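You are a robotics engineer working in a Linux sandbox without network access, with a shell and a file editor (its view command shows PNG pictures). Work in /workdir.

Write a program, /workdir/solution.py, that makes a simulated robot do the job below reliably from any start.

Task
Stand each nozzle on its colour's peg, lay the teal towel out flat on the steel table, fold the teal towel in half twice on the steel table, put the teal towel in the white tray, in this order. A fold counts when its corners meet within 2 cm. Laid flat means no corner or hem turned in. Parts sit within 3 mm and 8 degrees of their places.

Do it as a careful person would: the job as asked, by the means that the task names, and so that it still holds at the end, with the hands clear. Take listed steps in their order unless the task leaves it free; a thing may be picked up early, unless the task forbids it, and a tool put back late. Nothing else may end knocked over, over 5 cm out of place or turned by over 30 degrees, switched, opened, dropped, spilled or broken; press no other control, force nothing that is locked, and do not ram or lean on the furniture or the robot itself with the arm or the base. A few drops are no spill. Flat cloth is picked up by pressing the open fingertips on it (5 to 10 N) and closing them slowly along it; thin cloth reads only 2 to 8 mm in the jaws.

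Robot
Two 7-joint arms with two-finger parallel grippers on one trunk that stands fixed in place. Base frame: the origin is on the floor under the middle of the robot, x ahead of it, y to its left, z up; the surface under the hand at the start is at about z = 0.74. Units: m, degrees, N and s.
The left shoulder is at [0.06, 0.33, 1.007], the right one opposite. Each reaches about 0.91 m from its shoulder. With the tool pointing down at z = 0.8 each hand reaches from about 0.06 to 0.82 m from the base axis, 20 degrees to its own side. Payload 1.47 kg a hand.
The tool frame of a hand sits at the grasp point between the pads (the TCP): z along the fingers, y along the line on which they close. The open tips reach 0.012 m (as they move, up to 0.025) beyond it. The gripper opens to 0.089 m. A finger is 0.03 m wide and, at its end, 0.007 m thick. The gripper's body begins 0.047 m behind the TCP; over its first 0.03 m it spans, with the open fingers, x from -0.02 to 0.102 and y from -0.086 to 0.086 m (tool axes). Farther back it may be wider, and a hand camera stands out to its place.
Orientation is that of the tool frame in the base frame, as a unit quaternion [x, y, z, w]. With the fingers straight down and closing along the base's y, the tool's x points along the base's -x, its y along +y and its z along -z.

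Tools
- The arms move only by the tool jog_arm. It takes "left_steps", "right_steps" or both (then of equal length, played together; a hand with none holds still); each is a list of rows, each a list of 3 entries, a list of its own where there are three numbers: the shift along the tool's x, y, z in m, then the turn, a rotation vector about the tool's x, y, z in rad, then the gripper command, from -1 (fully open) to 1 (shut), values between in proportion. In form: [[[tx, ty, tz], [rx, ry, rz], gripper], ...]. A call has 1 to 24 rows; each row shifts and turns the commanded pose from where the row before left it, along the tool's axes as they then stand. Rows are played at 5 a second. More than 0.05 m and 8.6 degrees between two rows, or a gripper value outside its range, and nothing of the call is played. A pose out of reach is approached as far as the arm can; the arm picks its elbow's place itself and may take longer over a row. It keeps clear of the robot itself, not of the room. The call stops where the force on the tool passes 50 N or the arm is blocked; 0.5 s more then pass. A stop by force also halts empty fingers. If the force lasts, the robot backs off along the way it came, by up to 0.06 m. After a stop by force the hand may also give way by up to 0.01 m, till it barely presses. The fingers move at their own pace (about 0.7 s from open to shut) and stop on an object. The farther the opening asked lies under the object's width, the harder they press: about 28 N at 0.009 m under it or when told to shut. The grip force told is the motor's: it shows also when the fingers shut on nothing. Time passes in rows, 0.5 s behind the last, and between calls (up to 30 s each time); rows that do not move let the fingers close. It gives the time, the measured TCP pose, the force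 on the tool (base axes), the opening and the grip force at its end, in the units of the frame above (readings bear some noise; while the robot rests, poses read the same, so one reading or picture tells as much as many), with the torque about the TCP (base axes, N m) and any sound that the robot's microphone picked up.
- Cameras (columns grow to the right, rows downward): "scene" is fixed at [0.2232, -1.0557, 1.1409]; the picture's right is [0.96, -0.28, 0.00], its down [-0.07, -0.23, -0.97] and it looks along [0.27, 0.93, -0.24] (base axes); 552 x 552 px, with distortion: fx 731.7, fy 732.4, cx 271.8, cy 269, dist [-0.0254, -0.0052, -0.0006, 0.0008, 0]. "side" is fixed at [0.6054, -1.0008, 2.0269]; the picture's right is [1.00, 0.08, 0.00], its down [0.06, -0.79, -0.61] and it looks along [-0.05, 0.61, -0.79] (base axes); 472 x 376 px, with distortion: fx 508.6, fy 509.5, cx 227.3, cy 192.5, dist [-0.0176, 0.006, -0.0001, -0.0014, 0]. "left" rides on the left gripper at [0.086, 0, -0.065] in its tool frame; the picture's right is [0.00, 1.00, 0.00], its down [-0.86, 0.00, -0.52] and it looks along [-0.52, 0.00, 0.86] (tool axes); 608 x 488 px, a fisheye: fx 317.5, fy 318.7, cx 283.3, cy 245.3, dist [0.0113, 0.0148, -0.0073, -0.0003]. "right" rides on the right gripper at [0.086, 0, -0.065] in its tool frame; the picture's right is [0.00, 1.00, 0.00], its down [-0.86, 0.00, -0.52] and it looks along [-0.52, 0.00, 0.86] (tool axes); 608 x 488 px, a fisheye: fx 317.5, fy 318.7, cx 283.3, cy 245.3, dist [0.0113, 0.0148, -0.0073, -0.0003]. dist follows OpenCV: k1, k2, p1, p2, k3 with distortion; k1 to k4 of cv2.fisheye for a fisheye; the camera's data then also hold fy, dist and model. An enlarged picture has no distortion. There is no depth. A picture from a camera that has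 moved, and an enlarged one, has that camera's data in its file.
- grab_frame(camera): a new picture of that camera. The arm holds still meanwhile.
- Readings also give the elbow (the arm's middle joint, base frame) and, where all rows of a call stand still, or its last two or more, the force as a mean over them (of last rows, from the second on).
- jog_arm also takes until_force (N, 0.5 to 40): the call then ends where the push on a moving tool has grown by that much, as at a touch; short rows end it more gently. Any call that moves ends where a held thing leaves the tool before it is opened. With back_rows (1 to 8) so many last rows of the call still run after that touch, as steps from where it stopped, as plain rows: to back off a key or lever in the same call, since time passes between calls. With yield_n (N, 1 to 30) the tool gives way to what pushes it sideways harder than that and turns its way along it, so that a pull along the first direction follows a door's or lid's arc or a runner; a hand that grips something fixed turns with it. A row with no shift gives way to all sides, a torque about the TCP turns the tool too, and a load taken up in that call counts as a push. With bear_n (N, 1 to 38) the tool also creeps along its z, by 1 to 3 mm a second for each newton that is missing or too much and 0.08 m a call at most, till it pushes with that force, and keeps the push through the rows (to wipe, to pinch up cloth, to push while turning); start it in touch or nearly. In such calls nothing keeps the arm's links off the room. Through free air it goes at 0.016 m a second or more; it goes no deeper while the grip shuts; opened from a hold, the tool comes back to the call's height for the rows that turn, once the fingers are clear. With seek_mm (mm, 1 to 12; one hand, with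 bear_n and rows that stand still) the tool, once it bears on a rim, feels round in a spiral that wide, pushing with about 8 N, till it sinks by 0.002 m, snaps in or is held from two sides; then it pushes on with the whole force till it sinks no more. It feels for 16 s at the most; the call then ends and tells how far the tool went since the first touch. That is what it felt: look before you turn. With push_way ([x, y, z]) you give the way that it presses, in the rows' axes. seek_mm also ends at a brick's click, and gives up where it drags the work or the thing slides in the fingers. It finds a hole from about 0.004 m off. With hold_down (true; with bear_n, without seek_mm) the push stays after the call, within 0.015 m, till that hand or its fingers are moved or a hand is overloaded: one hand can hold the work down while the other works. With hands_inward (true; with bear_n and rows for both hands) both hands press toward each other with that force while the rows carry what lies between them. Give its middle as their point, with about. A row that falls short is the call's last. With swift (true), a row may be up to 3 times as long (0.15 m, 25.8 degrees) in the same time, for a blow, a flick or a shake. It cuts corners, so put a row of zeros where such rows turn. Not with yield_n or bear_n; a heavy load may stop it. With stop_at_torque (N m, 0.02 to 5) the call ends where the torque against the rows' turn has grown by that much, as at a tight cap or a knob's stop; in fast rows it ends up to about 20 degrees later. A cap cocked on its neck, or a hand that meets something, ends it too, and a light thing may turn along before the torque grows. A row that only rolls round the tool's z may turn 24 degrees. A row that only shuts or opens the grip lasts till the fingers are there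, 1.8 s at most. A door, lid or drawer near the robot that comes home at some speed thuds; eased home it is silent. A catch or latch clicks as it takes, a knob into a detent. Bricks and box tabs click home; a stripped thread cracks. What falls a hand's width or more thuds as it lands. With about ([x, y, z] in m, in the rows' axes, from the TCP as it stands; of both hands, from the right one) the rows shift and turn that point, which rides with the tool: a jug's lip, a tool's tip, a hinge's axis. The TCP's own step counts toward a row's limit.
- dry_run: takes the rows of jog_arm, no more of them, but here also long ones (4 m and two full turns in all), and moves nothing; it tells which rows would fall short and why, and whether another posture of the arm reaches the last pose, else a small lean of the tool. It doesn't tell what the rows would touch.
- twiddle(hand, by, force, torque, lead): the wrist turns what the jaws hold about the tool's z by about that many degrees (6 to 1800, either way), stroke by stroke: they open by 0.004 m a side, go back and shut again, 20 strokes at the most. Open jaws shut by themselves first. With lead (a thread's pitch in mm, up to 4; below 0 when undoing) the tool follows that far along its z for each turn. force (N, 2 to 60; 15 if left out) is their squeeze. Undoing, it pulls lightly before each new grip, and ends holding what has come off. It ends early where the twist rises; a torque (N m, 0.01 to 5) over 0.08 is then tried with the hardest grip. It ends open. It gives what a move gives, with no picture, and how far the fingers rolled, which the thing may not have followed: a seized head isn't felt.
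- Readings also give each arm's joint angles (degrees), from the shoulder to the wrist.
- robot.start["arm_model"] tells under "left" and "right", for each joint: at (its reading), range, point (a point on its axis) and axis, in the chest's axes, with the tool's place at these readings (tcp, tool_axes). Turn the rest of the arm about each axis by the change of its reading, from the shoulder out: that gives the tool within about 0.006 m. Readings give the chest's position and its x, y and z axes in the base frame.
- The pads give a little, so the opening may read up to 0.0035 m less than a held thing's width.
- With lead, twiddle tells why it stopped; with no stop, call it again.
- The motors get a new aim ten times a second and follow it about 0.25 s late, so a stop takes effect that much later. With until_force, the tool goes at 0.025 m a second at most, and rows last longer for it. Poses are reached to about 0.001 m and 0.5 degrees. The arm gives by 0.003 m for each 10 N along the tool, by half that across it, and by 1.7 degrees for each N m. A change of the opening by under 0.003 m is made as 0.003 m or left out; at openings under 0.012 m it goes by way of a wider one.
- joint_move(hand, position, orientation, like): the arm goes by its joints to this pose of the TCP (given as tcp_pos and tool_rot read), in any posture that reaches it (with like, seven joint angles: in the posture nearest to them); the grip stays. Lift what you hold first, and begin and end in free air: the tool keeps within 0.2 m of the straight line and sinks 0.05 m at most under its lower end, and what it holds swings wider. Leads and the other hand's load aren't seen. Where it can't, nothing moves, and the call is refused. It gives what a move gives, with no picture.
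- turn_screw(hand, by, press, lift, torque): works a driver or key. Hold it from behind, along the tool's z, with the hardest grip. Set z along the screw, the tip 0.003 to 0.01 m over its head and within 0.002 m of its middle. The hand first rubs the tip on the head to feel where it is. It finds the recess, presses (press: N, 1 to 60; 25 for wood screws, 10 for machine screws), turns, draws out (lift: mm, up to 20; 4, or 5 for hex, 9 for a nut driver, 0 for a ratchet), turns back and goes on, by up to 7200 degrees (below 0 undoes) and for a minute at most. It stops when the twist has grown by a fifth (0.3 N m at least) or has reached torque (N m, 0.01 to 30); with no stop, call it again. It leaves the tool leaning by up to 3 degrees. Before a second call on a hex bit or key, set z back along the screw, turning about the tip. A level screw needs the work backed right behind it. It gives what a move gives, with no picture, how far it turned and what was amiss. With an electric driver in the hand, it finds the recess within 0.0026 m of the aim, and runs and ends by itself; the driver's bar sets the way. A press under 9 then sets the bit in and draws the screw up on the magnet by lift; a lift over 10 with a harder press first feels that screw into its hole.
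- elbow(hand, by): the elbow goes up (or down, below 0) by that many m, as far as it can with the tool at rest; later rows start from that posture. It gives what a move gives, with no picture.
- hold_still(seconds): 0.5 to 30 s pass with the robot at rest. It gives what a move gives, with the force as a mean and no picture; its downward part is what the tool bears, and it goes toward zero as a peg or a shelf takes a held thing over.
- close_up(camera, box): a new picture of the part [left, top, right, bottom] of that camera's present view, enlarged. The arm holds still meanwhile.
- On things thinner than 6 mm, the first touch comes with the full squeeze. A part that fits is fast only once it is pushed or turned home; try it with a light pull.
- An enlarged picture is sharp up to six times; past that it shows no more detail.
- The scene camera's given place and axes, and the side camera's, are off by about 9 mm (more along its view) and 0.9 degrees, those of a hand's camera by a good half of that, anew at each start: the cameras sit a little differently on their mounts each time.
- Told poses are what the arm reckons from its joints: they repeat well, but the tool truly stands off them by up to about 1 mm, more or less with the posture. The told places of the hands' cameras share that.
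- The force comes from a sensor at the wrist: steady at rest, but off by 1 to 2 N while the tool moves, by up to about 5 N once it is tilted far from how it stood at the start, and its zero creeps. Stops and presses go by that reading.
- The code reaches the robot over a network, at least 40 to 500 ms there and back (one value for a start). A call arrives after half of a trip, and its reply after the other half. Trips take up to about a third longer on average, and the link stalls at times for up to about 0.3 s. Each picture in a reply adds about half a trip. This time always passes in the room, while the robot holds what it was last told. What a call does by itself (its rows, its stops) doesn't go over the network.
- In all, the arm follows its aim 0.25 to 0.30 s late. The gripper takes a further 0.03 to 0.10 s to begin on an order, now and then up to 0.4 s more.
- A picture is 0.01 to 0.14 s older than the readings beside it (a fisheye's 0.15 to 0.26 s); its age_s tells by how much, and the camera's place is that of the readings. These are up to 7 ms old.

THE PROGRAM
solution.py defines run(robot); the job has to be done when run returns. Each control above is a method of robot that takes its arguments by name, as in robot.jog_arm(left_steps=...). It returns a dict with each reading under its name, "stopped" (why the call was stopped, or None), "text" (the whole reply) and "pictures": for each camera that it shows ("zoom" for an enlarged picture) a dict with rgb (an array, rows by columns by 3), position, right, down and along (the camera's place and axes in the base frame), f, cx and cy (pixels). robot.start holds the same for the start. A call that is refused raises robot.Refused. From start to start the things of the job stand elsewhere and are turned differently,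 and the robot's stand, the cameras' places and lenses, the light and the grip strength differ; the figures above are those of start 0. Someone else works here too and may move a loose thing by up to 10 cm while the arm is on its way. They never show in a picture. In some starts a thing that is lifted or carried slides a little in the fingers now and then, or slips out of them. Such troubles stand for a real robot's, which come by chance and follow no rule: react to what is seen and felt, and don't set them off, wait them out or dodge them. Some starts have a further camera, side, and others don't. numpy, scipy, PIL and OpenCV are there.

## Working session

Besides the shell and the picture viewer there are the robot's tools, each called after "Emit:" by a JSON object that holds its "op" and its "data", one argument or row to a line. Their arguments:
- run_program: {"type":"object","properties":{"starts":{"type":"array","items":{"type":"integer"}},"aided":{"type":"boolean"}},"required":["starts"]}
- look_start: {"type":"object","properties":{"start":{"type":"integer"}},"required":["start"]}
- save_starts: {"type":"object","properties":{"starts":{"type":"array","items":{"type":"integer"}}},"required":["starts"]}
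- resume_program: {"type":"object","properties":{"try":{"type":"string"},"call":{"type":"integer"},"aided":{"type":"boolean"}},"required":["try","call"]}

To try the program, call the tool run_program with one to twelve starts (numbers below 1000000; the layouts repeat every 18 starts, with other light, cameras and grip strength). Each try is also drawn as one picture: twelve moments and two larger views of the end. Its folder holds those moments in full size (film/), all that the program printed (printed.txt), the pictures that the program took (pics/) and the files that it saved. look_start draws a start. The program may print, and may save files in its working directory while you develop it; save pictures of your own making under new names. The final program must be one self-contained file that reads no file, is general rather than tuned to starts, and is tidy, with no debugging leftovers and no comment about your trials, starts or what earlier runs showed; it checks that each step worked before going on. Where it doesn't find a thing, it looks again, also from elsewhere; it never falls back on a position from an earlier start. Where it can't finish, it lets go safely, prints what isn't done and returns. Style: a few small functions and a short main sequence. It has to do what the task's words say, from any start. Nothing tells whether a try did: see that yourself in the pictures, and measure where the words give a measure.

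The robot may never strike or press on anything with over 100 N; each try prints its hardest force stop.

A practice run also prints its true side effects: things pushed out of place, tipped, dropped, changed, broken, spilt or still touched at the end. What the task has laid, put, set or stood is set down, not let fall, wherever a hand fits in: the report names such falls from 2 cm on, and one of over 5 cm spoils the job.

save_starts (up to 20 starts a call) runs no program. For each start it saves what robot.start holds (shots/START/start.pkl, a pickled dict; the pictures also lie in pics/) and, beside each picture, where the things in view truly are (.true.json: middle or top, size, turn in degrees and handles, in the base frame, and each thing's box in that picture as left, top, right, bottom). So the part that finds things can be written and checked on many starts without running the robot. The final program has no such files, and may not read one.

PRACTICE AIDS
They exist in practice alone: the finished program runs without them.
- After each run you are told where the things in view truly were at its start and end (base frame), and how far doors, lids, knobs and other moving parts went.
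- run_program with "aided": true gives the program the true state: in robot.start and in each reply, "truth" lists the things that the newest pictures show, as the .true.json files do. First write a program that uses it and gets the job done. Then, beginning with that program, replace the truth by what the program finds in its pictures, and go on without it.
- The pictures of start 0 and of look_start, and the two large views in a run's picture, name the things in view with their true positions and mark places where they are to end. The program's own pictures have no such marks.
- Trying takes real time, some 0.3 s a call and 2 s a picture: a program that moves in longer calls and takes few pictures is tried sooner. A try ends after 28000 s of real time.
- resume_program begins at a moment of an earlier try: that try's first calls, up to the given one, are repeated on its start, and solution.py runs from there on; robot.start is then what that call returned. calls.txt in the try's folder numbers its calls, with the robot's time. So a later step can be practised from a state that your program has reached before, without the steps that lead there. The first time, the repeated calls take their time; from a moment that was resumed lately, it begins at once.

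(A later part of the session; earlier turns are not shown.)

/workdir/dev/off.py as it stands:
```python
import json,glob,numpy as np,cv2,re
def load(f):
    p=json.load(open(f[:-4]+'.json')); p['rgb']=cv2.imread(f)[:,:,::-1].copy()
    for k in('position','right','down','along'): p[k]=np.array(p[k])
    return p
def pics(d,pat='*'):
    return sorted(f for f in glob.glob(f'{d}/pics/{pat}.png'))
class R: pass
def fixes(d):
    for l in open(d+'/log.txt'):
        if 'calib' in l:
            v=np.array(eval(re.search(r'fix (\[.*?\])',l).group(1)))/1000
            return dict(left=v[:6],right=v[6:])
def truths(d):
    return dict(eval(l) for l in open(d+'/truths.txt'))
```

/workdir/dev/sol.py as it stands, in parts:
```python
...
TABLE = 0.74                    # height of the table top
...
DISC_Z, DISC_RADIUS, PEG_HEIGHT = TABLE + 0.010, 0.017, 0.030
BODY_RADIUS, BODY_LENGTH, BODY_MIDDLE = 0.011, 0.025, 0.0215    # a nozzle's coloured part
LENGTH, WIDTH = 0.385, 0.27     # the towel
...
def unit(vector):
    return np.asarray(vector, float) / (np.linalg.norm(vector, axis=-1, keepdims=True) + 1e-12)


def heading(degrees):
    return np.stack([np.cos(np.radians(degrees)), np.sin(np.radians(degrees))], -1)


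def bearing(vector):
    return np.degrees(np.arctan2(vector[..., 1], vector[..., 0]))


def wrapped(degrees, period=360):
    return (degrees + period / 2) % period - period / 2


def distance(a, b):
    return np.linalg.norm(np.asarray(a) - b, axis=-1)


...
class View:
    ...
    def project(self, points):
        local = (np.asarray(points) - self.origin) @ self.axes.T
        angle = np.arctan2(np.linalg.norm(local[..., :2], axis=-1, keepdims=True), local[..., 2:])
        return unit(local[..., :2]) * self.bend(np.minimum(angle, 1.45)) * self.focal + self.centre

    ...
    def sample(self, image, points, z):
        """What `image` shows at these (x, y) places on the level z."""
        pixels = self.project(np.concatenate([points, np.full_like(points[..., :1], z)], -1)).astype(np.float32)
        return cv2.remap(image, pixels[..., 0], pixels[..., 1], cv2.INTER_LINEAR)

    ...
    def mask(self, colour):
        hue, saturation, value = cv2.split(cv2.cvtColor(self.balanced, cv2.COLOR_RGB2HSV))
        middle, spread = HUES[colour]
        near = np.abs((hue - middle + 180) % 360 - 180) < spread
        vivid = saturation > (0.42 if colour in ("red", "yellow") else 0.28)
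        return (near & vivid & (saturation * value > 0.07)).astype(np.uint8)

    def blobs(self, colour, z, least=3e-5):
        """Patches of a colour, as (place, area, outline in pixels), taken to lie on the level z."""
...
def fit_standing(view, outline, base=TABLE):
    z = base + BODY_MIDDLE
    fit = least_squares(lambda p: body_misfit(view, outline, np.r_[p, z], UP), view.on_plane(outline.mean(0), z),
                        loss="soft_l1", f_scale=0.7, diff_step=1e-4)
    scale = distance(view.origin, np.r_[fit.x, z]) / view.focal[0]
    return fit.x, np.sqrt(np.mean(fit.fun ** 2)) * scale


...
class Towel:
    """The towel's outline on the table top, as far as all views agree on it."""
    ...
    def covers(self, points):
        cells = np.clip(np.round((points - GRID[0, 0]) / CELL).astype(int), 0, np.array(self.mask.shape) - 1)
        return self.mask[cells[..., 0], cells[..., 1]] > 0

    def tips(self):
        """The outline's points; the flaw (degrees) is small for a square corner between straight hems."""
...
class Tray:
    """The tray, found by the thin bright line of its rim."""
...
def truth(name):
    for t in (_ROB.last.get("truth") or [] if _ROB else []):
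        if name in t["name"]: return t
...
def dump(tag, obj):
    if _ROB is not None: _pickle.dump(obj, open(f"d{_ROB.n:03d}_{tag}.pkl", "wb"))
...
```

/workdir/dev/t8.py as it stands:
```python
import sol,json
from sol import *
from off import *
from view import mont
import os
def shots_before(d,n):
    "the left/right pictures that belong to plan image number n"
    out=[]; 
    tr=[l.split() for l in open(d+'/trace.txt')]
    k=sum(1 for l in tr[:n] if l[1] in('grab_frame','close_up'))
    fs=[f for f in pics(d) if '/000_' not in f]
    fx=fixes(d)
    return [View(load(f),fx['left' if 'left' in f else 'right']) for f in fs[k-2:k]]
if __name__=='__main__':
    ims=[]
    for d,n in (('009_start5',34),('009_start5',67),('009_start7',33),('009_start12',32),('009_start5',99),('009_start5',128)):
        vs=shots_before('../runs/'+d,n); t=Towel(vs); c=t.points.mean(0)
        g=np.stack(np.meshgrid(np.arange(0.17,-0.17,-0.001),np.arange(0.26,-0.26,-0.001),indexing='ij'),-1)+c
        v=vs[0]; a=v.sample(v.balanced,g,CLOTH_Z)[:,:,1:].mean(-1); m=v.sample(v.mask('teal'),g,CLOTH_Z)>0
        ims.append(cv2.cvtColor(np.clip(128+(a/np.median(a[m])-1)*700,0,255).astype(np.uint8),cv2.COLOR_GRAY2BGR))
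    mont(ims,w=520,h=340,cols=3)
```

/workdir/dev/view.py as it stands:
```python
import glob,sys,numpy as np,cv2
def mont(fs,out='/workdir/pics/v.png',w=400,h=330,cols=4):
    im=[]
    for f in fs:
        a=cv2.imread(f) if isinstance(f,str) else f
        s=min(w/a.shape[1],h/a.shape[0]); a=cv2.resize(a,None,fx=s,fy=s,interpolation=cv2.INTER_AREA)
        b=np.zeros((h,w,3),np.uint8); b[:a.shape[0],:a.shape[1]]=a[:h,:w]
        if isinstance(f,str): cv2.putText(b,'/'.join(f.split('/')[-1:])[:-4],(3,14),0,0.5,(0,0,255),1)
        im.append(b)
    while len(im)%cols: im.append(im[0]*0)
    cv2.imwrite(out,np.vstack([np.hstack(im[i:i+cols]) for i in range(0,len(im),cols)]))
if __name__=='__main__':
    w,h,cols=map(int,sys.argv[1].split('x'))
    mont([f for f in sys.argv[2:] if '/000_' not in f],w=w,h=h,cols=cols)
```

View /workdir/pics/v.png

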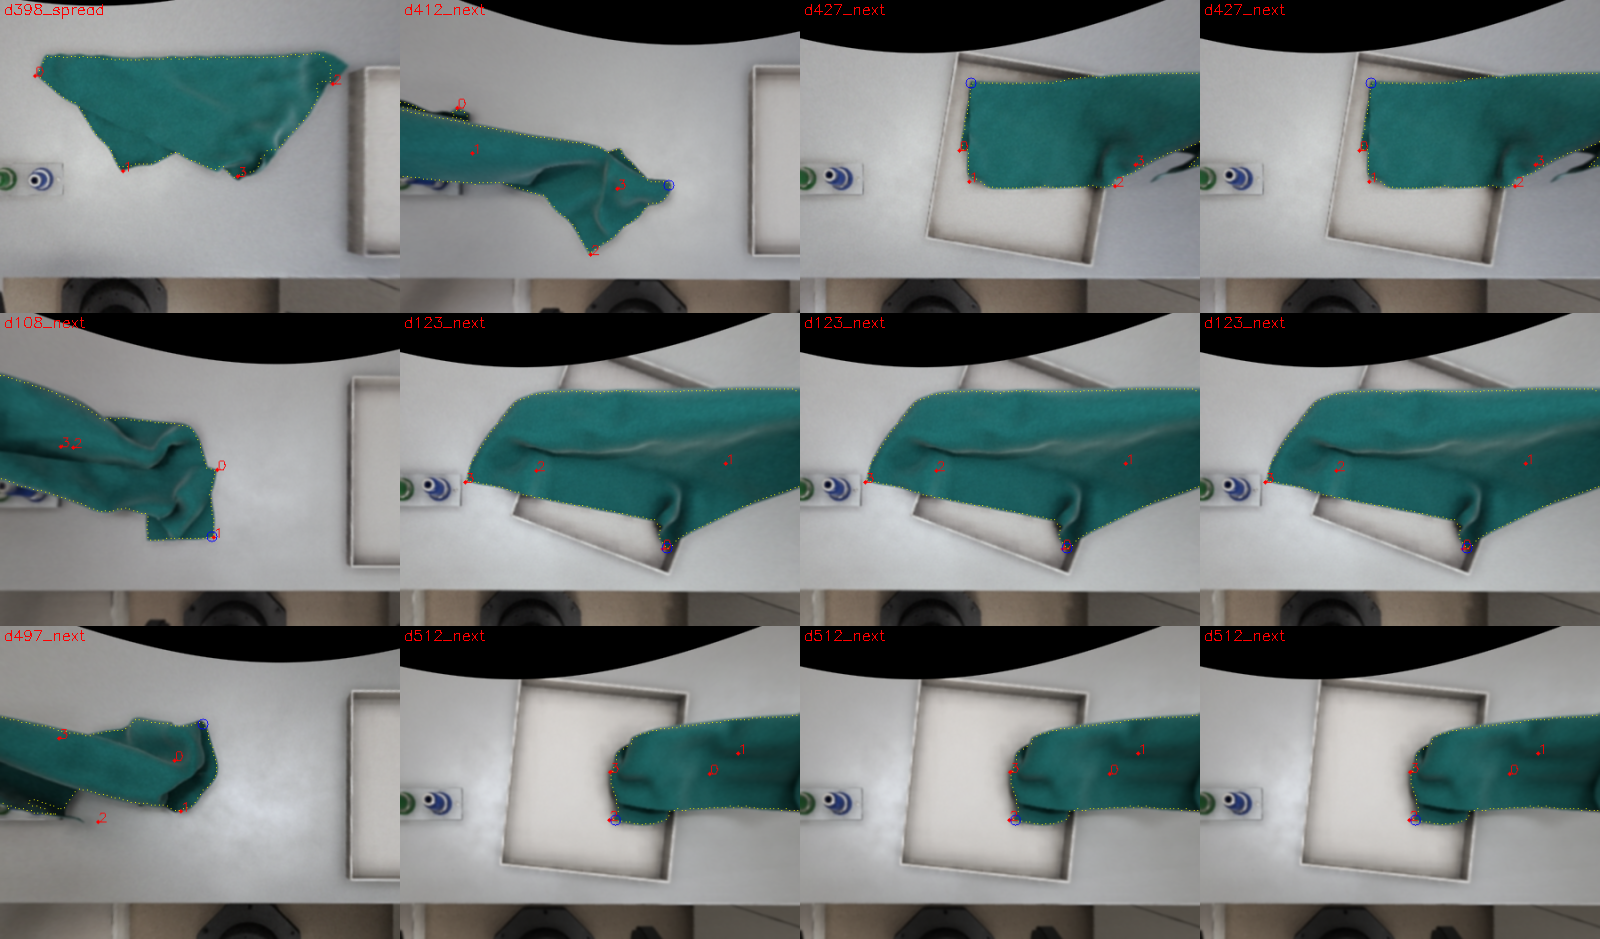

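```bash
cd /workdir/runs; sed -n '116,123p' 011_start39/trace.txt | cut -c1-420; echo; sed -n '420,427p' 011_start37/trace.txt | cut -c1-420; ls 011_start39/film 011_start37/film 011_start49/film | tr '\n' ' '
```

```text
116 jog_arm t=192.7 w=406 {left_steps:2 right_steps:2} l:[0.5808,0.1277,0.9452] F[-0.2,0.1,-0.1] g0.0025/20.5 e[0.202,0.3091,1.268] q[-0.4,19.3,24.9,97.8,-8.7,64.6,47.2] r:[0.4837,-0.0733,0.8443] F[-0.3,0.4,-0.6] g0.0019/27.1 e[0.174,-0.2812,1.2768] q[17.0,14.7,14.9,120.6,-5.5,45.5,80.8]
117 jog_arm t=195.0 w=420 {left_steps:7 right_steps:7} l:[0.5207,0.0561,1.0954] F[-0.1,-0.2,0.0] g0.0025/21.4 e[0.1689,0.2921,1.281] q[6.8,13.5,28.5,80.9,-6.3,87.0,55.2] r:[0.5232,-0.1803,1.0944] F[-0.4,0.4,0.0] g0.0019/27.6 e[0.122,-0.3122,1.298] q[7.5,2.4,10.8,93.1,-0.4,85.0,38.2]
118 jog_arm t=199.8 w=439 {left_steps:3 right_steps:3 until_force:2} l:[0.5209,0.146,1.0949] F[-0.1,-1.7,-0.2] g0.0025/20.9 e[0.1292,0.3101,1.2961] q[-0.9,4.0,23.7,91.7,-1.4,84.4,43.1] r:[0.5237,-0.2682,1.0939] F[-0.6,1.5,0.0] g0.0019/27.3 e[0.1051,-0.3227,1.3012] q[2.1,-1.4,5.4,97.6,0.1,84.3,27.4] STOP stopped in row 3 (left hand): the force on the tool changed by as much as was asked; the commanded pose now lies on
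119 jog_arm t=201.4 w=445 {left_steps:1} l:[0.5211,0.1464,1.0948] F[0.0,0.0,-0.1] g0.0887/0.0 e[0.1292,0.3101,1.2961] q[-1.0,4.0,23.7,91.7,-1.3,84.4,43.1]
120 jog_arm t=204.1 w=454 {left_steps:5 swift:True} l:[0.3811,0.3078,1.0803] F[-0.1,-0.1,0.2] g0.0887/0.0 e[-0.044,0.3139,1.286] q[-5.5,-30.7,6.9,126.5,3.6,84.0,-0.1]
121 jog_arm t=208.9 w=475 {right_steps:20} r:[0.5809,-0.2526,0.9469] F[-0.5,0.6,0.1] g0.0019/27.4 e[0.1698,-0.321,1.2842] q[0.6,11.6,8.5,106.2,-2.0,62.0,29.7]
122 jog_arm t=211.7 w=482 {left_steps:6 swift:True} l:[0.4412,0.0587,1.0205] F[-0.7,-0.4,0.6] g0.0887/0.1 e[0.013,0.2961,1.2991] q[-1.9,-17.3,38.7,127.6,-1.3,49.9,37.8]
123 grab_frame t=211.7 w=485 {camera:left}  T[[0.454,-0.159,0.749],[0.582,-0.254,0.92],[0.572,0.03,0.761],[0.554,0.136,0.742]] 0.47

420 jog_arm t=887.5 w=3649 {left_steps:2 right_steps:2} l:[0.6329,0.1281,0.9442] F[0.6,0.4,0.1] g0.0029/19.8 e[0.2081,0.127,1.1669] q[-114.2,-54.8,102.2,79.5,53.3,86.3,11.2] r:[0.5781,-0.1542,0.8444] F[-0.2,0.9,-0.5] g0.0036/20.5 e[0.1913,-0.212,1.2471] q[-127.6,-27.7,142.2,107.8,21.4,51.3,-22.7]
421 jog_arm t=889.8 w=3666 {left_steps:6 right_steps:6} l:[0.5732,0.0828,1.0943] F[0.5,-0.1,0.3] g0.0029/20.0 e[0.1769,0.1488,1.2123] q[-108.7,-44.7,95.0,66.8,46.1,102.9,21.2] r:[0.5733,-0.2063,1.0959] F[0.1,0.6,-0.2] g0.0031/20.4 e[0.1558,-0.2581,1.279] q[-122.7,-16.3,126.9,82.1,12.7,88.1,24.7]
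422 jog_arm t=892.5 w=3686 {left_steps:3 right_steps:3 until_force:2} l:[0.5732,0.1187,1.0945] F[0.8,-1.7,0.4] g0.0029/19.9 e[0.1701,0.153,1.22] q[-107.3,-43.0,92.7,72.0,44.3,101.3,17.0] r:[0.5741,-0.242,1.0949] F[0.1,2.4,-0.1] g0.0031/20.8 e[0.1539,-0.266,1.282] q[-123.2,-15.1,124.0,84.1,12.4,87.6,21.1] STOP stopped in row 2 (left hand): the force on the tool changed by as much as was asked; the commanded pose now l
423 jog_arm t=894.2 w=3698 {left_steps:1} l:[0.573,0.1191,1.0945] F[0.4,0.1,0.1] g0.0888/0.0 e[0.169,0.153,1.22] q[-107.1,-42.9,92.6,72.2,44.3,101.2,17.0]
424 jog_arm t=896.8 w=3713 {left_steps:7 swift:True} l:[0.3795,0.3084,1.0795] F[0.6,0.2,0.4] g0.0888/0.1 e[-0.0029,0.147,1.233] q[-60.6,-47.8,40.9,125.0,29.2,94.0,-28.2]
425 jog_arm t=901.9 w=3749 {right_steps:20} r:[0.6331,-0.2511,0.9448] F[0.0,0.9,-0.1] g0.0031/20.9 e[0.21,-0.2301,1.244] q[-133.5,-30.0,130.9,91.3,23.9,69.6,12.7]
426 jog_arm t=904.3 w=3765 {left_steps:7 swift:True} l:[0.4927,0.059,1.0193] F[0.6,1.0,0.5] g0.0888/0.0 e[-0.0079,0.0942,1.1752] q[-62.3,-58.3,71.5,115.9,55.1,71.0,-4.0]
427 grab_frame t=904.3 w=3771 {camera:left}  T[[0.634,-0.002,0.746],[0.588,-0.017,0.763],[0.581,-0.236,0.794],[0.613,-0.267,0.871]] 0.35
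011_start37/film: 00_0s.png 01_48s.png 02_85s.png 03_137s.png 04_203s.png 05_319s.png 06_441s.png 07_640s.png 08_752s.png 09_928s.png 10_1089s.png 11_1330s.png  011_start39/film: 00_0s.png 01_32s.png 02_69s.png 03_105s.png 04_152s.png 05_217s.png 06_271s.png 07_379s.png 08_528s.png 09_653s.png 10_765s.png 11_867s.png  011_start49/film: 00_0s.png 01_36s.png 02_83s.png 03_122s.png 04_170s.png 05_268s.png 06_372s.png 07_572s.png 08_676s.png 09_793s.png 10_978s.png 11_1119s.png 
```

```bash
cd /workdir/runs; for s in 011_start36 011_start45 010_start27; do echo == $s; grep -n -e grip -e seat -e caught $s/log.txt | cut -c1-150 | head -12; done; python3 - <<'EOF'
import re
for s in ('011_start36','011_start45','010_start27'):
    prev=None
    L=open(f'/workdir/runs/{s}/trace.txt').read().split('\n')[:110]
    for i,l in enumerate(L):
        m=re.search(r'l:(\[.*?\]) F(\[.*?\]) g([\d.]+)/([\d.]+)',l)
        if m:
            if prev and 0.017<prev<0.026 and float(m.group(3))<0.017:
                print(s)
                for k in L[i-2:i+2]: print('   ',re.sub(r' e\[.*?\] q\[.*?\]','',k)[:330])
            prev=float(m.group(3))
EOF
```

```text
== 011_start36
9:[20 24s]   grip red [0.5072,0.223] 180 [-0.0,0.0] 0.0216 [0.2,0.1,0.3]
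15:[29 35s]   grip yellow [0.6882,0.1135] 180 [-0.0,0.0] 0.0216 [0.0,0.1,0.4]
17:[34 42s]   seat [0.5905,0.2816,0.7921] 0.0001 [3.1,0.2,-0.4] 0.0216
23:[42 51s]   grip green [0.5008,0.3204] 180 [-0.0,0.0] 0.0216 [0.2,-0.1,0.1]
24:[46 58s]   seat [0.5883,0.2271,0.7923] 0.0003 [-0.7,0.4,0.4] 0.0216
30:[54 68s]   grip red [0.4707,0.1932] 165 [-0.0,0.0] 0.0088 [-2.3,0.0,15.4]
36:[63 78s]   grip red [0.4684,0.1895] 165 [-0.0,0.0] 0.0112 [-1.5,1.7,9.5]
42:[72 88s]   grip red [0.4732,0.2009] 180 [-0.0,0.0] 0.0151 [0.5,0.3,3.3]
48:[81 100s]   grip red [0.4632,0.2383] 180 [-0.0,0.0] 0.0112 [-0.7,-0.1,3.3]
54:[90 110s]   grip blue [0.4974,0.1324] 180 [-0.0,0.0] 0.0125 [-0.1,-0.1,-0.2]
== 011_start45
8:[19 24s]   grip red [0.3671,0.3456] 180 [-0.0,0.0] 0.0221 [-0.1,-0.1,0.2]
9:[23 28s]   seat [0.3744,0.345,0.7866] -0.0054 [-0.1,-0.4,-0.3] 0.0115
15:[31 38s]   grip yellow [0.3525,0.1769] 180 [-0.0,0.0] 0.0216 [0.1,-0.1,0.0]
16:[35 45s]   seat [0.4402,0.2821,0.7922] 0.0002 [-0.4,-0.1,0.6] 0.0216
22:[43 54s]   grip green [0.3265,0.2881] 180 [-0.0,0.0] 0.0216 [-0.2,-0.2,0.0]
23:[47 60s]   seat [0.4393,0.2285,0.792] 0. [-0.4,-0.3,0.2] 0.0216
29:[55 69s]   grip blue [0.5254,0.1525] 180 [-0.0,0.0] 0.0213 [-0.4,-0.4,0.4]
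30:[59 75s]   seat [0.44,0.1749,0.7915] -0.0005 [0.0,-0.6,0.8] 0.0213
36:[67 85s]   grip red [0.3717,0.4102] 105 [-2.0706,7.7274] 0.016 [-0.1,0.1,6.0]
42:[76 96s]   grip red [0.3798,0.4118] 105 [-2.0706,7.7274] 0.0168 [-1.8,0.4,5.4]
48:[85 106s]   grip red [0.42,0.4271] 90 [0.0,8.0] 0.0168 [-1.4,0.4,7.4]
54:[94 117s]   grip red [0.4035,0.4304] 90 [0.0,8.0] 0.016 [0.1,0.3,6.9]
== 010_start27
8:[19 29s]   grip red [0.3681,0.3458] 180 [-0.0,0.0] 0.022 [0.0,0.0,0.5]
14:[28 41s]   grip yellow [0.3535,0.177] 180 [-0.0,0.0] 0.0216 [-0.1,0.4,0.3]
20:[37 55s]   grip blue [0.5273,0.1524] 180 [-0.0,0.0] 0.0212 [-0.1,0.2,0.0]
21:[41 62s]   seat [0.441,0.1742,0.7926] 0.0006 [0.8,-0.1,0.4] 0.0212
27:[49 75s]   grip yellow [0.3538,0.2336] 150 [-0.0,0.0] 0.0101 [-1.3,-1.0,11.8]
33:[58 87s]   grip yellow [0.3358,0.1858] 180 [-0.0,0.0] 0.0212 [0.1,0.3,-0.3]
34:[62 93s]   seat [0.4402,0.2825,0.7933] 0.0013 [0.3,0.1,0.6] 0.0212
40:[70 105s]   grip red [0.3456,0.3138] 225 [-0.0,-0.0] 0.0187 [0.2,0.5,-0.2]
41:[74 112s]   caught 0.028
42:[75 125s]   seat [0.4449,0.3331,0.8232] 0.0312 [1.6,-1.4,2.8] 0.0121
48:[83 137s]   grip red [0.5092,0.1705] 180 [-0.0,0.0] 0.0196 [-0.1,-0.2,1.7]
54:[92 150s]   grip red [0.5177,0.1739] 180 [-0.0,0.0] 0.0157 [0.8,-0.4,3.3]
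011_start36
    19 jog_arm t=23.1 w=36 {left_steps:5} l:[0.5069,0.2227,0.7821] F[0.1,-0.2,0.2] g0.046/0.1
    20 jog_arm t=24.4 w=37 {left_steps:2} l:[0.5065,0.223,0.7819] F[0.2,0.1,0.3] g0.0216/24.8
    21 jog_arm t=25.7 w=40 {left_steps:2} l:[0.5071,0.2226,0.8399] F[0.0,0.1,0.0] g0.012/0.1 STOP stopped in row 2 (left hand): the held thing left the tool; the commanded pose is now the measured one | stopped in row 2 (left hand): the held thing left the tool; the commanded pose is now the measured one
    22 jog_arm t=26.9 w=41 {left_steps:1} l:[0.5071,0.2226,0.8399] F[0.1,0.1,-0.1] g0.046/0.0
011_start45
    19 jog_arm t=23.6 w=38 {left_steps:2} l:[0.3674,0.3454,0.7815] F[-0.1,-0.1,0.2] g0.0221/23.6
    20 jog_arm t=24.6 w=40 {left_steps:2} l:[0.3672,0.3451,0.8397] F[0.2,-0.3,0.1] g0.0193/2.3
    21 jog_arm t=25.2 w=41 {left_steps:2} l:[0.3742,0.3447,0.8396] F[-0.2,-0.1,0.0] g0.0115/0.0 STOP stopped in row 1 (left hand): the held thing left the tool; the commanded pose is now the measured one | stopped in row 1 (left hand): the held thing left the tool; the commanded pose is now the measured one
    22 jog_arm t=26.1 w=42 {left_steps:1} l:[0.3736,0.3447,0.8281] F[0.0,-0.2,-0.2] g0.0115/0.0
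010_start27
    18 jog_arm t=26.9 w=40 {left_steps:5} l:[0.3679,0.3462,0.7816] F[0.2,0.0,0.2] g0.0455/0.1
    19 jog_arm t=28.6 w=42 {left_steps:2} l:[0.3677,0.3463,0.7819] F[0.0,0.0,0.5] g0.022/25.8
    20 jog_arm t=29.9 w=44 {left_steps:2} l:[0.3686,0.346,0.8408] F[0.3,0.1,-0.1] g0.0131/1.5
    21 jog_arm t=31.3 w=45 {left_steps:1} l:[0.3684,0.346,0.8405] F[0.2,0.0,-0.2] g0.0455/0.1
010_start27
    27 jog_arm t=39.4 w=57 {left_steps:5} l:[0.3533,0.1773,0.7815] F[-0.1,0.4,-0.1] g0.0455/0.1
    28 jog_arm t=41.1 w=59 {left_steps:2} l:[0.3534,0.1774,0.7817] F[-0.1,0.4,0.3] g0.0216/22.8
    29 jog_arm t=42.4 w=61 {left_steps:2} l:[0.3531,0.1771,0.8399] F[0.0,0.2,-0.3] g0.0131/0.1
    30 jog_arm t=43.9 w=62 {left_steps:1} l:[0.3534,0.177,0.8399] F[0.0,0.1,-0.4] g0.0464/0.1
010_start27
    73 jog_arm t=109.9 w=167 {left_steps:1} l:[0.44,0.3367,0.8285] F[0.0,0.1,-0.5] g0.0187/16.1
    74 jog_arm t=111.5 w=169 {left_steps:1 until_force:5} l:[0.4401,0.3367,0.82] F[-0.2,0.2,0.6] g0.0187/16.9 STOP stopped in row 1 (left hand): the force on the tool changed by as much as was asked; the commanded pose now lies on the row's line, as far along as the tool got | stopped in row 1 (left hand): the force on the tool chan
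    75 jog_arm t=124.8 w=190 {left_steps:1 bear_n:8 seek_mm:7} l:[0.4449,0.3331,0.8232] F[1.6,-1.4,2.8] g0.0121/0.8 STOP stopped in row 1 (left hand): the held thing left the tool; the commanded pose is now the measured one | the left tool went since the first touch: [0.0038, -0.0038, 0.0032] | stopped in row 1 (left hand): the held
    76 jog_arm t=126.1 w=193 {left_steps:1} l:[0.4432,0.3342,0.8211] F[0.1,0.3,-0.1] g0.034/0.2
010_start27
    82 jog_arm t=135.4 w=205 {left_steps:5} l:[0.5078,0.1726,0.7789] F[0.2,0.2,0.1] g0.0461/0.0
    83 jog_arm t=136.9 w=207 {left_steps:2} l:[0.5088,0.1724,0.7803] F[-0.1,-0.2,1.7] g0.0196/18.4 STOP stopped in row 2 (left hand): the held thing left the tool; the commanded pose is now the measured one | stopped in row 2 (left hand): the held thing left the tool; the commanded pose is now the measured one
    84 jog_arm t=138.2 w=208 {left_steps:2} l:[0.5081,0.1725,0.835] F[0.1,0.4,-0.6] g0.0124/0.1 STOP stopped in row 2 (left hand): the held thing left the tool; the commanded pose is now the measured one | stopped in row 2 (left hand): the held thing left the tool; the commanded pose is now the measured one
    85 jog_arm t=139.7 w=209 {left_steps:1} l:[0.508,0.1724,0.8349] F[0.2,0.5,-0.4] g0.0464/0.2
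```

```bash
cd /workdir/dev; python3 - <<'EOF'
import glob,re,numpy as np,cv2
from off import *
from t8 import shots_before
from view import mont
ims=[]
for s in ('011_start36','011_start45','010_start27'):
    d='/workdir/runs/'+s; T=truths(d); k=0
    for n in sorted(T):
        if n>110: break
        for t in T[n]:
            if 'nozzle' in t['name'] and t['tilt']>20:
                v=shots_before(d,n)[-1]; p=v.project(np.array(t['centre'])); dist=np.linalg.norm(v.origin-t['centre'])
                r=int(0.04/dist*317)
                if k<6 and r<p[0]<608-r and r<p[1]<488-r:
                    k+=1; im=cv2.resize(v.picture['rgb'][int(p[1])-r:int(p[1])+r,int(p[0])-r:int(p[0])+r,::-1],(260,260),interpolation=cv2.INTER_CUBIC); cv2.putText(im,f"{s[-2:]}@{n} d{dist:.2f}",(3,16),0,0.6,(0,0,255),1); ims.append(im)
                    print(s,n,t['name'][:5],t['centre'],t['tilt'],t['yaw'],t['size'])
mont(ims,w=260,h=260,cols=6)
EOF
```

```text
011_start36 25 red f [0.471, 0.195, 0.752] 97 -61.0 [0.028, 0.028, 0.044]
011_start36 27 red f [0.471, 0.195, 0.752] 97 -61.0 [0.028, 0.028, 0.044]
011_start36 38 red f [0.471, 0.195, 0.752] 97 -61.0 [0.028, 0.028, 0.044]
011_start36 40 red f [0.471, 0.195, 0.752] 97 -61.0 [0.028, 0.028, 0.044]
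011_start36 50 red f [0.471, 0.195, 0.752] 97 -61.0 [0.028, 0.028, 0.044]
011_start36 52 red f [0.471, 0.195, 0.752] 97 -61.0 [0.028, 0.028, 0.044]
011_start45 27 red f [0.371, 0.406, 0.752] 97 -27.0 [0.028, 0.028, 0.044]
011_start45 39 red f [0.371, 0.406, 0.752] 97 -27.0 [0.028, 0.028, 0.044]
011_start45 41 red f [0.371, 0.406, 0.752] 97 -27.0 [0.028, 0.028, 0.044]
011_start45 51 red f [0.371, 0.406, 0.752] 97 -27.0 [0.028, 0.028, 0.044]
011_start45 53 red f [0.371, 0.406, 0.752] 97 -27.0 [0.028, 0.028, 0.044]
011_start45 63 red f [0.371, 0.406, 0.752] 97 -27.0 [0.028, 0.028, 0.044]
010_start27 24 red f [0.346, 0.315, 0.756] 84 129.0 [0.028, 0.028, 0.044]
010_start27 26 red f [0.346, 0.315, 0.756] 84 129.0 [0.028, 0.028, 0.044]
010_start27 33 red f [0.346, 0.315, 0.756] 84 129.0 [0.028, 0.028, 0.044]
010_start27 33 yello [0.351, 0.232, 0.752] 97 -153.0 [0.028, 0.028, 0.044]
010_start27 35 red f [0.346, 0.315, 0.756] 84 129.0 [0.028, 0.028, 0.044]
010_start27 35 yello [0.351, 0.232, 0.752] 97 -153.0 [0.028, 0.028, 0.044]
```

View /workdir/pics/v.png

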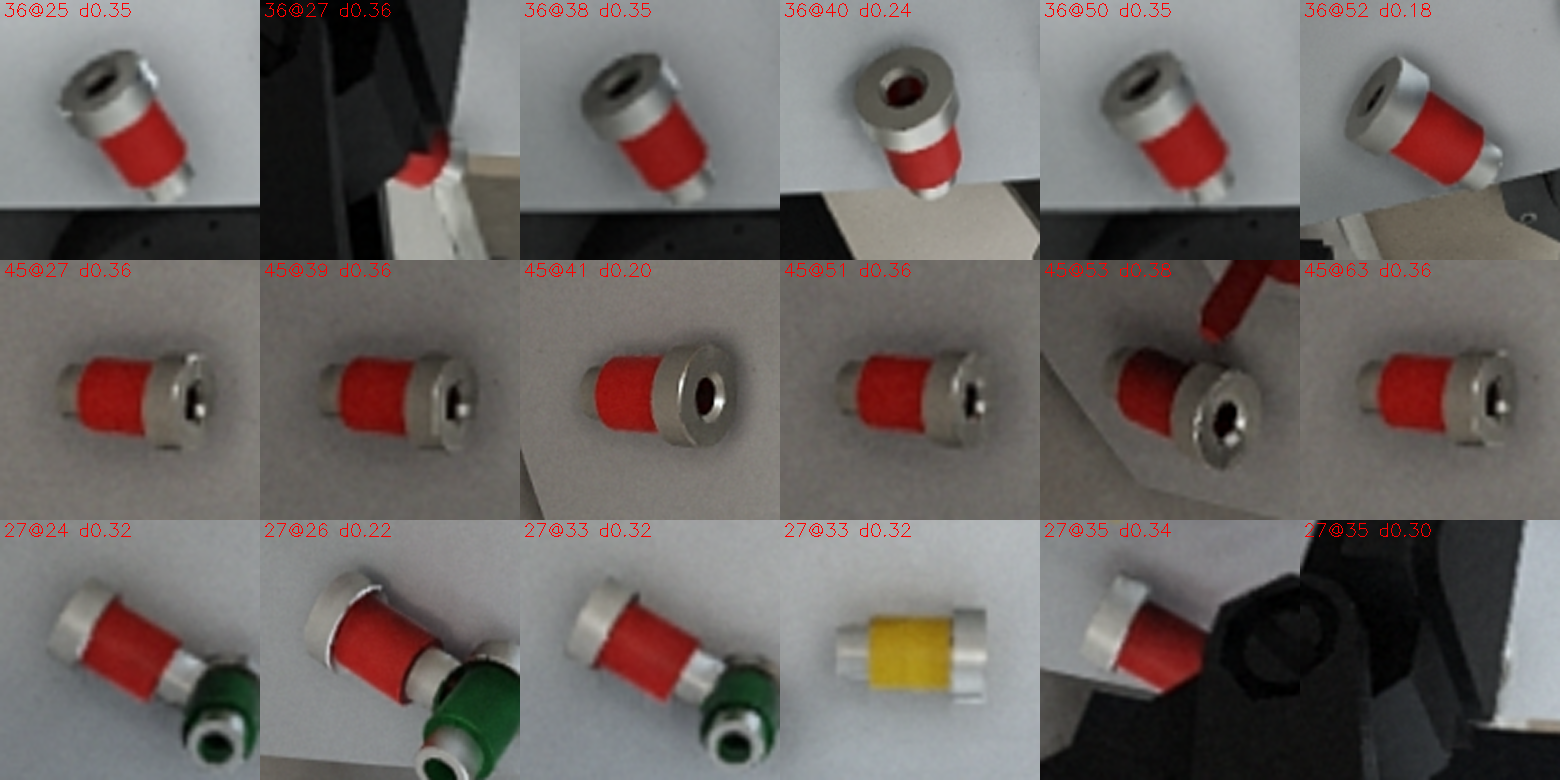

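```bash
cd /workdir/dev; cat > t12.py <<'EOF'
import sol,glob,re,pickle
from sol import *
from off import *
from t8 import shots_before
rows=[]
for d in sorted(glob.glob('/workdir/runs/011*'))+['/workdir/runs/010_start27']:
    T=truths(d)
    tr=[l.split() for l in open(d+'/trace.txt')]
    for n in sorted(T):
        if n>110 or n<12 or '{camera:left}' not in tr[n-1]: continue
        v=shots_before(d,n)[-1]
        if v.origin[2]>1.07: break
        for t in T[n]:
            if 'nozzle' not in t['name']: continue
            c=t['name'].split()[0]
            bl=[b for b in v.blobs(c,TABLE+BODY_MIDDLE,1.2e-4) if distance(b[0],t['centre'][:2])<0.02]
            if not bl: continue
            rows.append((d[-2:],n,c,t,v.picture,v.origin,fixes(d)['left']))
            del rows[-1]
            o=bl[0][2]; seated=t['centre'][2]>0.768
            p,r=fit_standing(v,o,DISC_Z if seated else TABLE)
            dist=distance(v.origin,t['centre'])
            m=v.mask(c).astype(np.float32); base=DISC_Z if seated else TABLE
            neck=v.sample(m,(p+0.004*heading(np.arange(0,360,45)))[None],base+0.038).mean()
            rows.append((t['tilt']>20,seated,dist,r,neck,distance(p,t['centre'][:2]),bl[0][1]))
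a=np.array(rows,float)
for name,sel in (('stand close',(a[:,0]==0)&(a[:,1]==0)&(a[:,2]<0.19)),('stand far',(a[:,0]==0)&(a[:,1]==0)&(a[:,2]>0.3)),('seated far',(a[:,1]==1)&(a[:,2]>0.25)&(a[:,0]==0)),('lying close',(a[:,0]==1)&(a[:,2]<0.19)),('lying far',(a[:,0]==1)&(a[:,2]>0.25))):
    b=a[sel]; print(name,len(b))
    for k,nm,sc in((3,'res',1000),(4,'neck',1),(5,'err',1000),(6,'area',1e6)): print('   ',nm,np.round(np.percentile(b[:,k],[0,10,50,90,97,100])*sc,2))
EOF
python3 t12.py
```

```text
stand close 77
    res [0.12 0.18 0.36 0.64 1.47 6.68]
    neck [0.   0.11 0.38 0.45 0.53 0.6 ]
    err [0.06 0.35 1.02 2.26 3.79 7.9 ]
    area [131.6  498.37 587.58 717.83 769.22 798.11]
stand far 140
    res [0.18 0.32 0.64 1.04 1.52 2.48]
    neck [0.   0.   0.25 0.38 0.4  0.44]
    err [0.12 0.55 1.41 3.19 4.5  9.42]
    area [ 193.35  313.1   416.96  576.09 1042.13 1446.7 ]
seated far 120
    res [0.25 0.52 2.33 2.71 4.03 5.44]
    neck [0.   0.1  0.52 0.75 0.84 0.88]
    err [ 0.51  1.85  7.06  9.42 11.19 14.71]
    area [ 120.01  217.62  698.77  771.38  799.37 1268.09]
lying close 12
    res [1.25 1.3  1.62 1.95 2.02 2.04]
    neck [0.   0.12 0.38 0.62 0.71 0.75]
    err [1.28 1.95 3.51 5.33 5.76 5.91]
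    area [401.84 405.85 442.93 502.31 505.62 506.49]
lying far 25
    res [1.   1.22 1.45 2.27 3.28 5.24]
    neck [0.   0.19 0.63 1.   1.   1.  ]
    err [ 2.28  2.66  3.47  4.71  9.26 19.54]
    area [311.64 417.98 480.25 546.88 808.56 936.47]
```

```bash
cd /workdir/dev; cp p*.py old/ ; cat > cache.py <<'EOF'
"""cache.py PATTERN: towel outlines of all logged 'spread' states with their truth."""
import sys,pickle,re,glob
import sol
from sol import *
from off import *
from t8 import shots_before
out=[]
for d in sorted(glob.glob('/workdir/runs/'+sys.argv[1])):
    T=truths(d)
    for l in open(d+'/log.txt'):
        if 'SPREAD' in l:
            n=int(l[1:].split()[0]); vs=shots_before(d,n); t=Towel(vs); tr=Tray(vs[1]); t.views=None
            tw=[x for x in T[n] if 'towel' in x['name']]; ty=[x for x in T[n] if 'tray' in x['name']]
            if tw: out.append((d.split('/')[-1],n,t.__dict__,tw[0],(tr.score,tr.centre,tr.turn),ty and ty[0]))
pickle.dump(out,open(sys.argv[2],'wb')); print(len(out))
EOF
python3 cache.py '011*' /tmp/c011.pkl
cat > t13.py <<'EOF'
import pickle,sol
from sol import *
S=pickle.load(open('/tmp/c011.pkl','rb'))
sc=np.array([(s[4][0],distance(s[4][1],s[5].get('top',s[5].get('centre'))[:2]),s[4][2]) for s in S if s[5]])
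print('tray score good',np.percentile(sc[sc[:,1]<0.01,0],[0,5,50,100]),'bad',np.sort(sc[sc[:,1]>0.01,0]).round(3),'err',np.percentile(sc[sc[:,1]<0.01,1],[50,95]))
def hems(self):
    found=[]
    for tip,way in itertools.product(self.tips(),(1,-1)):
        offsets=self.outline-tip.place
        turns=wrapped(bearing(offsets)-bearing(tip.inward)-45*way)
        near=(abs(turns)<20)&(abs(np.linalg.norm(offsets,axis=1)-0.1)<0.06)
        if tip.flaw>30 or near.sum()<20: continue
        along,outward=heading(bearing(tip.inward)+45*way+np.median(turns[near])+np.array([0,90*way]))
        close=offsets[abs(offsets@outward)<0.035]
        end=tip.place+close[(close@(along+0.8*outward)).argmax()]
        length=((close@along).max())
        along=unit(end-tip.place); outward=heading(bearing(along)+90*way)
        end=tip.place+length*along
        line=np.linspace(tip.place,end,20)[2:-2]
        ins,outs=self.covers(line-0.02*outward).mean(),self.covers(line+0.02*outward).mean()
        if 0.31<length<LENGTH+0.03 and ins>0.9 and outs<0.35:
            found.append((tip.flaw+200*abs(length-LENGTH-0.005),tip.place,end,-outward,length,outs))
    return found
good=0
for name,n,dct,tw,_,_ in S:
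    t=Towel.__new__(Towel); t.__dict__.update(dct); c=np.array(tw['own_corners'])[:,:2]
    if tw['lies_open']>0.8: continue
    o=f"{name[-2:]}@{n} {tw['lies_open']}:"
    for f,a,b,inw,L,outs in sorted(hems(t),key=lambda h:h[0]):
        i,j=distance(c,a).argmin(),distance(c,b).argmin(); j2=3-i
        o+=f"  [{f:.0f} L{L:.3f} {'near' if inw[0]>0 else 'far'} {i}:{distance(c[i],a)*1000:.0f} end:{distance(c[j2],b)*1000:.0f}]"
    if tw['lies_open']>0.4 or '[' in o: print(o)
EOF
python3 t13.py
```

```text
128
tray score good [0.02043729 0.03092741 0.05939875 0.06680074] bad [0.013 0.015 0.017 0.02 ] err [0.00223607 0.00316228]
36@138 0.6:
36@213 0.53:  [20 L0.410 far 0:32 end:145]
36@232 0.51:
36@278 0.59:  [9 L0.374 near 3:4 end:3]
36@427 0.59:
36@613 0.63:  [25 L0.337 far 2:8 end:123]
37@189 0.54:
37@270 0.53:  [11 L0.367 far 1:80 end:178]  [17 L0.401 far 3:50 end:148]  [18 L0.323 near 0:5 end:137]  [19 L0.324 near 2:5 end:94]
37@284 0.54:  [14 L0.404 far 3:51 end:168]  [14 L0.386 far 1:80 end:204]  [17 L0.330 near 0:6 end:113]
37@303 0.54:  [18 L0.347 far 1:5 end:14]  [22 L0.359 far 2:5 end:3]
37@348 0.58:
37@367 0.58:  [17 L0.357 near 0:5 end:24]
37@398 0.54:
37@494 0.42:  [17 L0.350 near 2:6 end:6]  [37 L0.327 far 3:29 end:141]  [42 L0.327 far 1:91 end:175]
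37@573 0.54:
38@161 0.43:  [12 L0.355 near 0:5 end:16]  [25 L0.382 far 1:54 end:104]  [29 L0.390 far 3:57 end:177]
38@280 0.63:  [14 L0.373 near 0:5 end:2]
38@363 0.56:  [29 L0.400 far 1:38 end:237]
38@376 0.55:
38@436 0.62:  [12 L0.381 near 2:4 end:3]
38@450 0.64:  [23 L0.372 near 2:4 end:4]
39@178 0.52:  [17 L0.364 far 3:59 end:143]  [31 L0.372 far 1:19 end:120]
39@252 0.61:  [13 L0.369 near 0:5 end:6]  [14 L0.371 near 3:5 end:4]  [29 L0.405 far 3:78 end:260]
39@271 0.53:  [8 L0.370 far 0:4 end:36]
41@110 0.66:  [7 L0.384 near 0:5 end:7]
41@198 0.56:  [13 L0.410 far 2:78 end:231]
41@274 0.44:
41@287 0.46:  [36 L0.317 near 0:5 end:46]
41@317 0.58:
41@393 0.55:  [27 L0.388 far 3:43 end:222]
41@412 0.56:  [17 L0.374 near 0:5 end:2]  [21 L0.407 far 1:10 end:185]
42@158 0.55:  [10 L0.374 near 0:5 end:3]  [31 L0.377 far 1:77 end:172]
43@153 0.61:  [9 L0.383 near 1:4 end:6]
43@217 0.44:
43@296 0.55:  [9 L0.377 near 0:4 end:4]
43@346 0.6:  [37 L0.343 near 0:5 end:31]
43@434 0.54:
43@495 0.58:  [12 L0.372 near 2:4 end:8]  [28 L0.402 far 1:58 end:235]
45@143 0.62:  [9 L0.381 near 0:2 end:22]
45@229 0.55:  [33 L0.412 far 0:29 end:206]
45@248 0.57:
45@293 0.59:
45@339 0.55:
45@414 0.44:
45@474 0.56:
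45@504 0.62:  [8 L0.379 near 0:2 end:1]  [21 L0.415 far 3:52 end:255]
45@556 0.59:
46@108 0.62:  [9 L0.379 near 0:5 end:6]
46@139 0.59:
46@170 0.58:
46@202 0.57:
46@215 0.57:
46@260 0.62:
46@320 0.56:  [32 L0.407 far 0:31 end:179]
46@380 0.49:  [20 L0.358 near 2:5 end:7]  [32 L0.410 far 3:23 end:136]
46@429 0.58:  [33 L0.369 near 1:4 end:2]
48@110 0.61:  [15 L0.373 near 0:2 end:24]
49@155 0.55:  [19 L0.344 far 1:44 end:221]
49@174 0.48:
49@220 0.54:  [15 L0.410 far 2:54 end:225]  [29 L0.370 near 1:2 end:4]
49@295 0.58:  [19 L0.411 far 1:33 end:263]  [25 L0.356 near 2:3 end:5]
49@372 0.48:  [32 L0.376 far 2:71 end:111]
49@447 0.52:  [30 L0.396 far 2:30 end:180]
49@468 0.53:
49@547 0.29:  [42 L0.317 near 1:28 end:87]
53@157 0.61:  [8 L0.391 near 1:5 end:4]  [13 L0.359 near 2:4 end:35]  [28 L0.362 far 3:113 end:42]
53@232 0.45:
53@292 0.53:  [19 L0.393 far 2:36 end:180]
53@379 0.54:  [9 L0.396 far 2:54 end:174]
53@400 0.56:
53@430 0.51:
53@461 0.6:  [28 L0.343 near 0:18 end:4]
```

```bash
cd /workdir/dev; cat > t13.py <<'EOF'
import pickle,sol
from sol import *
S=pickle.load(open('/tmp/c011.pkl','rb'))
def hems(self):
    found=[]
    for tip,way in itertools.product(self.tips(),(1,-1)):
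        offsets=self.outline-tip.place
        turns=wrapped(bearing(offsets)-bearing(tip.inward)-45*way)
        near=(abs(turns)<20)&(abs(np.linalg.norm(offsets,axis=1)-0.07)<0.04)
        if tip.flaw>35 or near.sum()<20: continue
        along,outward=heading(bearing(tip.inward)+45*way+np.median(turns[near])+np.array([0,90*way]))
        close=offsets[abs(offsets@outward)<0.04]
        end=close[(close@(along+0.8*outward)).argmax()]
        along,outward=heading(bearing(end)+np.array([0,90*way]))
        length=(close@along).max()
        line=np.linspace(tip.place,tip.place+length*along,20)[2:-2]
        ins,outs=self.covers(line-0.02*outward).mean(),self.covers(line+0.02*outward).mean()
        if 0.31<length<LENGTH+0.02 and ins>0.9 and outs<0.7:
            found.append((tip.flaw+200*abs(length-LENGTH)+20*outs,tip.place,tip.place+length*along,-outward,length,outs))
    return found
good=0
for name,n,dct,tw,_,_ in S:
    t=Towel.__new__(Towel); t.__dict__.update(dct); c=np.array(tw['own_corners'])[:,:2]
    o=f"{name[-2:]}@{n} {tw['lies_open']}:"
    for f,a,b,inw,L,outs in sorted(hems(t),key=lambda h:h[0]):
        if inw[0]<0 and tw['lies_open']<0.8: continue
        i,j=distance(c,a).argmin(),distance(c,b).argmin(); j2=3-i
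        o+=f" [{f:.0f} L{L:.3f} {'n' if inw[0]>0 else 'f'} o{outs:.1f} {distance(c[i],a)*1000:.0f}/{distance(c[j2],b)*1000:.0f}]"
    if 0.8>tw['lies_open']>0.5 or 0.8>tw['lies_open'] and '[' in o or tw['lies_open']>0.8 and not(' n ' in o and ' f ' in o): print(o)
EOF
python3 t13.py
```

```text
36@138 0.6: [18 L0.388 n o0.4 4/5]
36@213 0.53:
36@232 0.51:
36@278 0.59: [14 L0.375 n o0.3 4/4] [23 L0.375 n o0.3 3/1]
36@427 0.59:
36@613 0.63:
37@189 0.54: [14 L0.378 n o0.4 6/5] [24 L0.366 n o0.6 6/3]
37@270 0.53: [18 L0.323 n o0.0 5/94] [24 L0.328 n o0.4 5/115]
37@284 0.54: [15 L0.364 n o0.3 4/18] [24 L0.341 n o0.5 6/92]
37@303 0.54: [34 L0.382 n o0.0 82/189]
37@348 0.58: [23 L0.365 n o0.5 6/3]
37@367 0.58: [17 L0.357 n o0.1 5/24]
37@398 0.54:
37@494 0.42: [16 L0.351 n o0.0 6/6]
37@573 0.54:
38@161 0.43: [11 L0.357 n o0.0 5/17]
38@280 0.63: [17 L0.371 n o0.2 5/4]
38@363 0.56: [28 L0.333 n o0.5 5/27]
38@376 0.55: [43 L0.331 n o0.4 5/16]
38@436 0.62: [11 L0.383 n o0.1 4/3]
38@450 0.64: [22 L0.375 n o0.0 4/4]
39@178 0.52:
39@252 0.61: [12 L0.370 n o0.0 5/6] [13 L0.371 n o0.0 5/4]
39@271 0.53:
39@384 0.84:
41@110 0.66: [7 L0.387 n o0.0 5/8]
41@198 0.56:
41@287 0.46: [35 L0.313 n o0.0 5/44]
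41@317 0.58: [20 L0.376 n o0.4 5/7]
41@393 0.55: [25 L0.352 n o0.4 5/28] [36 L0.322 n o0.7 5/82]
41@412 0.56: [22 L0.375 n o0.3 5/2]
42@158 0.55: [9 L0.375 n o0.0 5/4]
42@223 0.99: [7 L0.385 n o0.0 2/8] [32 L0.379 n o0.0 2/1]
43@153 0.61: [14 L0.379 n o0.3 5/3] [14 L0.383 n o0.3 4/6]
43@296 0.55: [7 L0.379 n o0.0 4/5]
43@346 0.6: [39 L0.353 n o0.2 5/27]
43@434 0.54: [41 L0.339 n o0.7 4/5]
43@495 0.58: [13 L0.375 n o0.1 4/10]
45@143 0.62: [9 L0.385 n o0.1 2/25]
45@229 0.55:
45@248 0.57:
45@293 0.59:
45@339 0.55:
45@474 0.56:
45@504 0.62: [11 L0.381 n o0.2 2/1]
45@556 0.59:
46@108 0.62: [11 L0.382 n o0.2 5/9]
46@139 0.59:
46@170 0.58: [53 L0.337 n o0.5 10/46]
46@202 0.57: [52 L0.332 n o0.5 14/42]
46@215 0.57:
46@260 0.62: [26 L0.378 n o0.5 6/20]
46@320 0.56: [49 L0.316 n o0.6 5/69]
46@380 0.49: [19 L0.360 n o0.0 5/7]
46@429 0.58: [39 L0.370 n o0.3 4/2]
48@110 0.61: [19 L0.373 n o0.2 2/24]
49@155 0.55: [34 L0.312 n o0.6 3/72]
49@174 0.48: [18 L0.369 n o0.4 33/9] [28 L0.341 n o0.6 4/68]
49@220 0.54: [33 L0.371 n o0.2 2/4] [33 L0.313 n o0.2 6/58]
49@263 0.9: [37 L0.364 n o0.0 2/4] [48 L0.316 n o0.0 4/49]
49@295 0.58: [29 L0.354 n o0.2 3/9]
49@447 0.52: [49 L0.369 n o0.6 7/2]
49@468 0.53:
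49@547 0.29: [51 L0.317 n o0.5 28/59]
53@157 0.61: [10 L0.392 n o0.0 5/3] [13 L0.350 n o0.0 4/43]
53@292 0.53:
53@379 0.54:
53@400 0.56: [28 L0.389 n o0.6 61/125]
53@430 0.51:
53@461 0.6: [30 L0.356 n o0.2 18/15]
```

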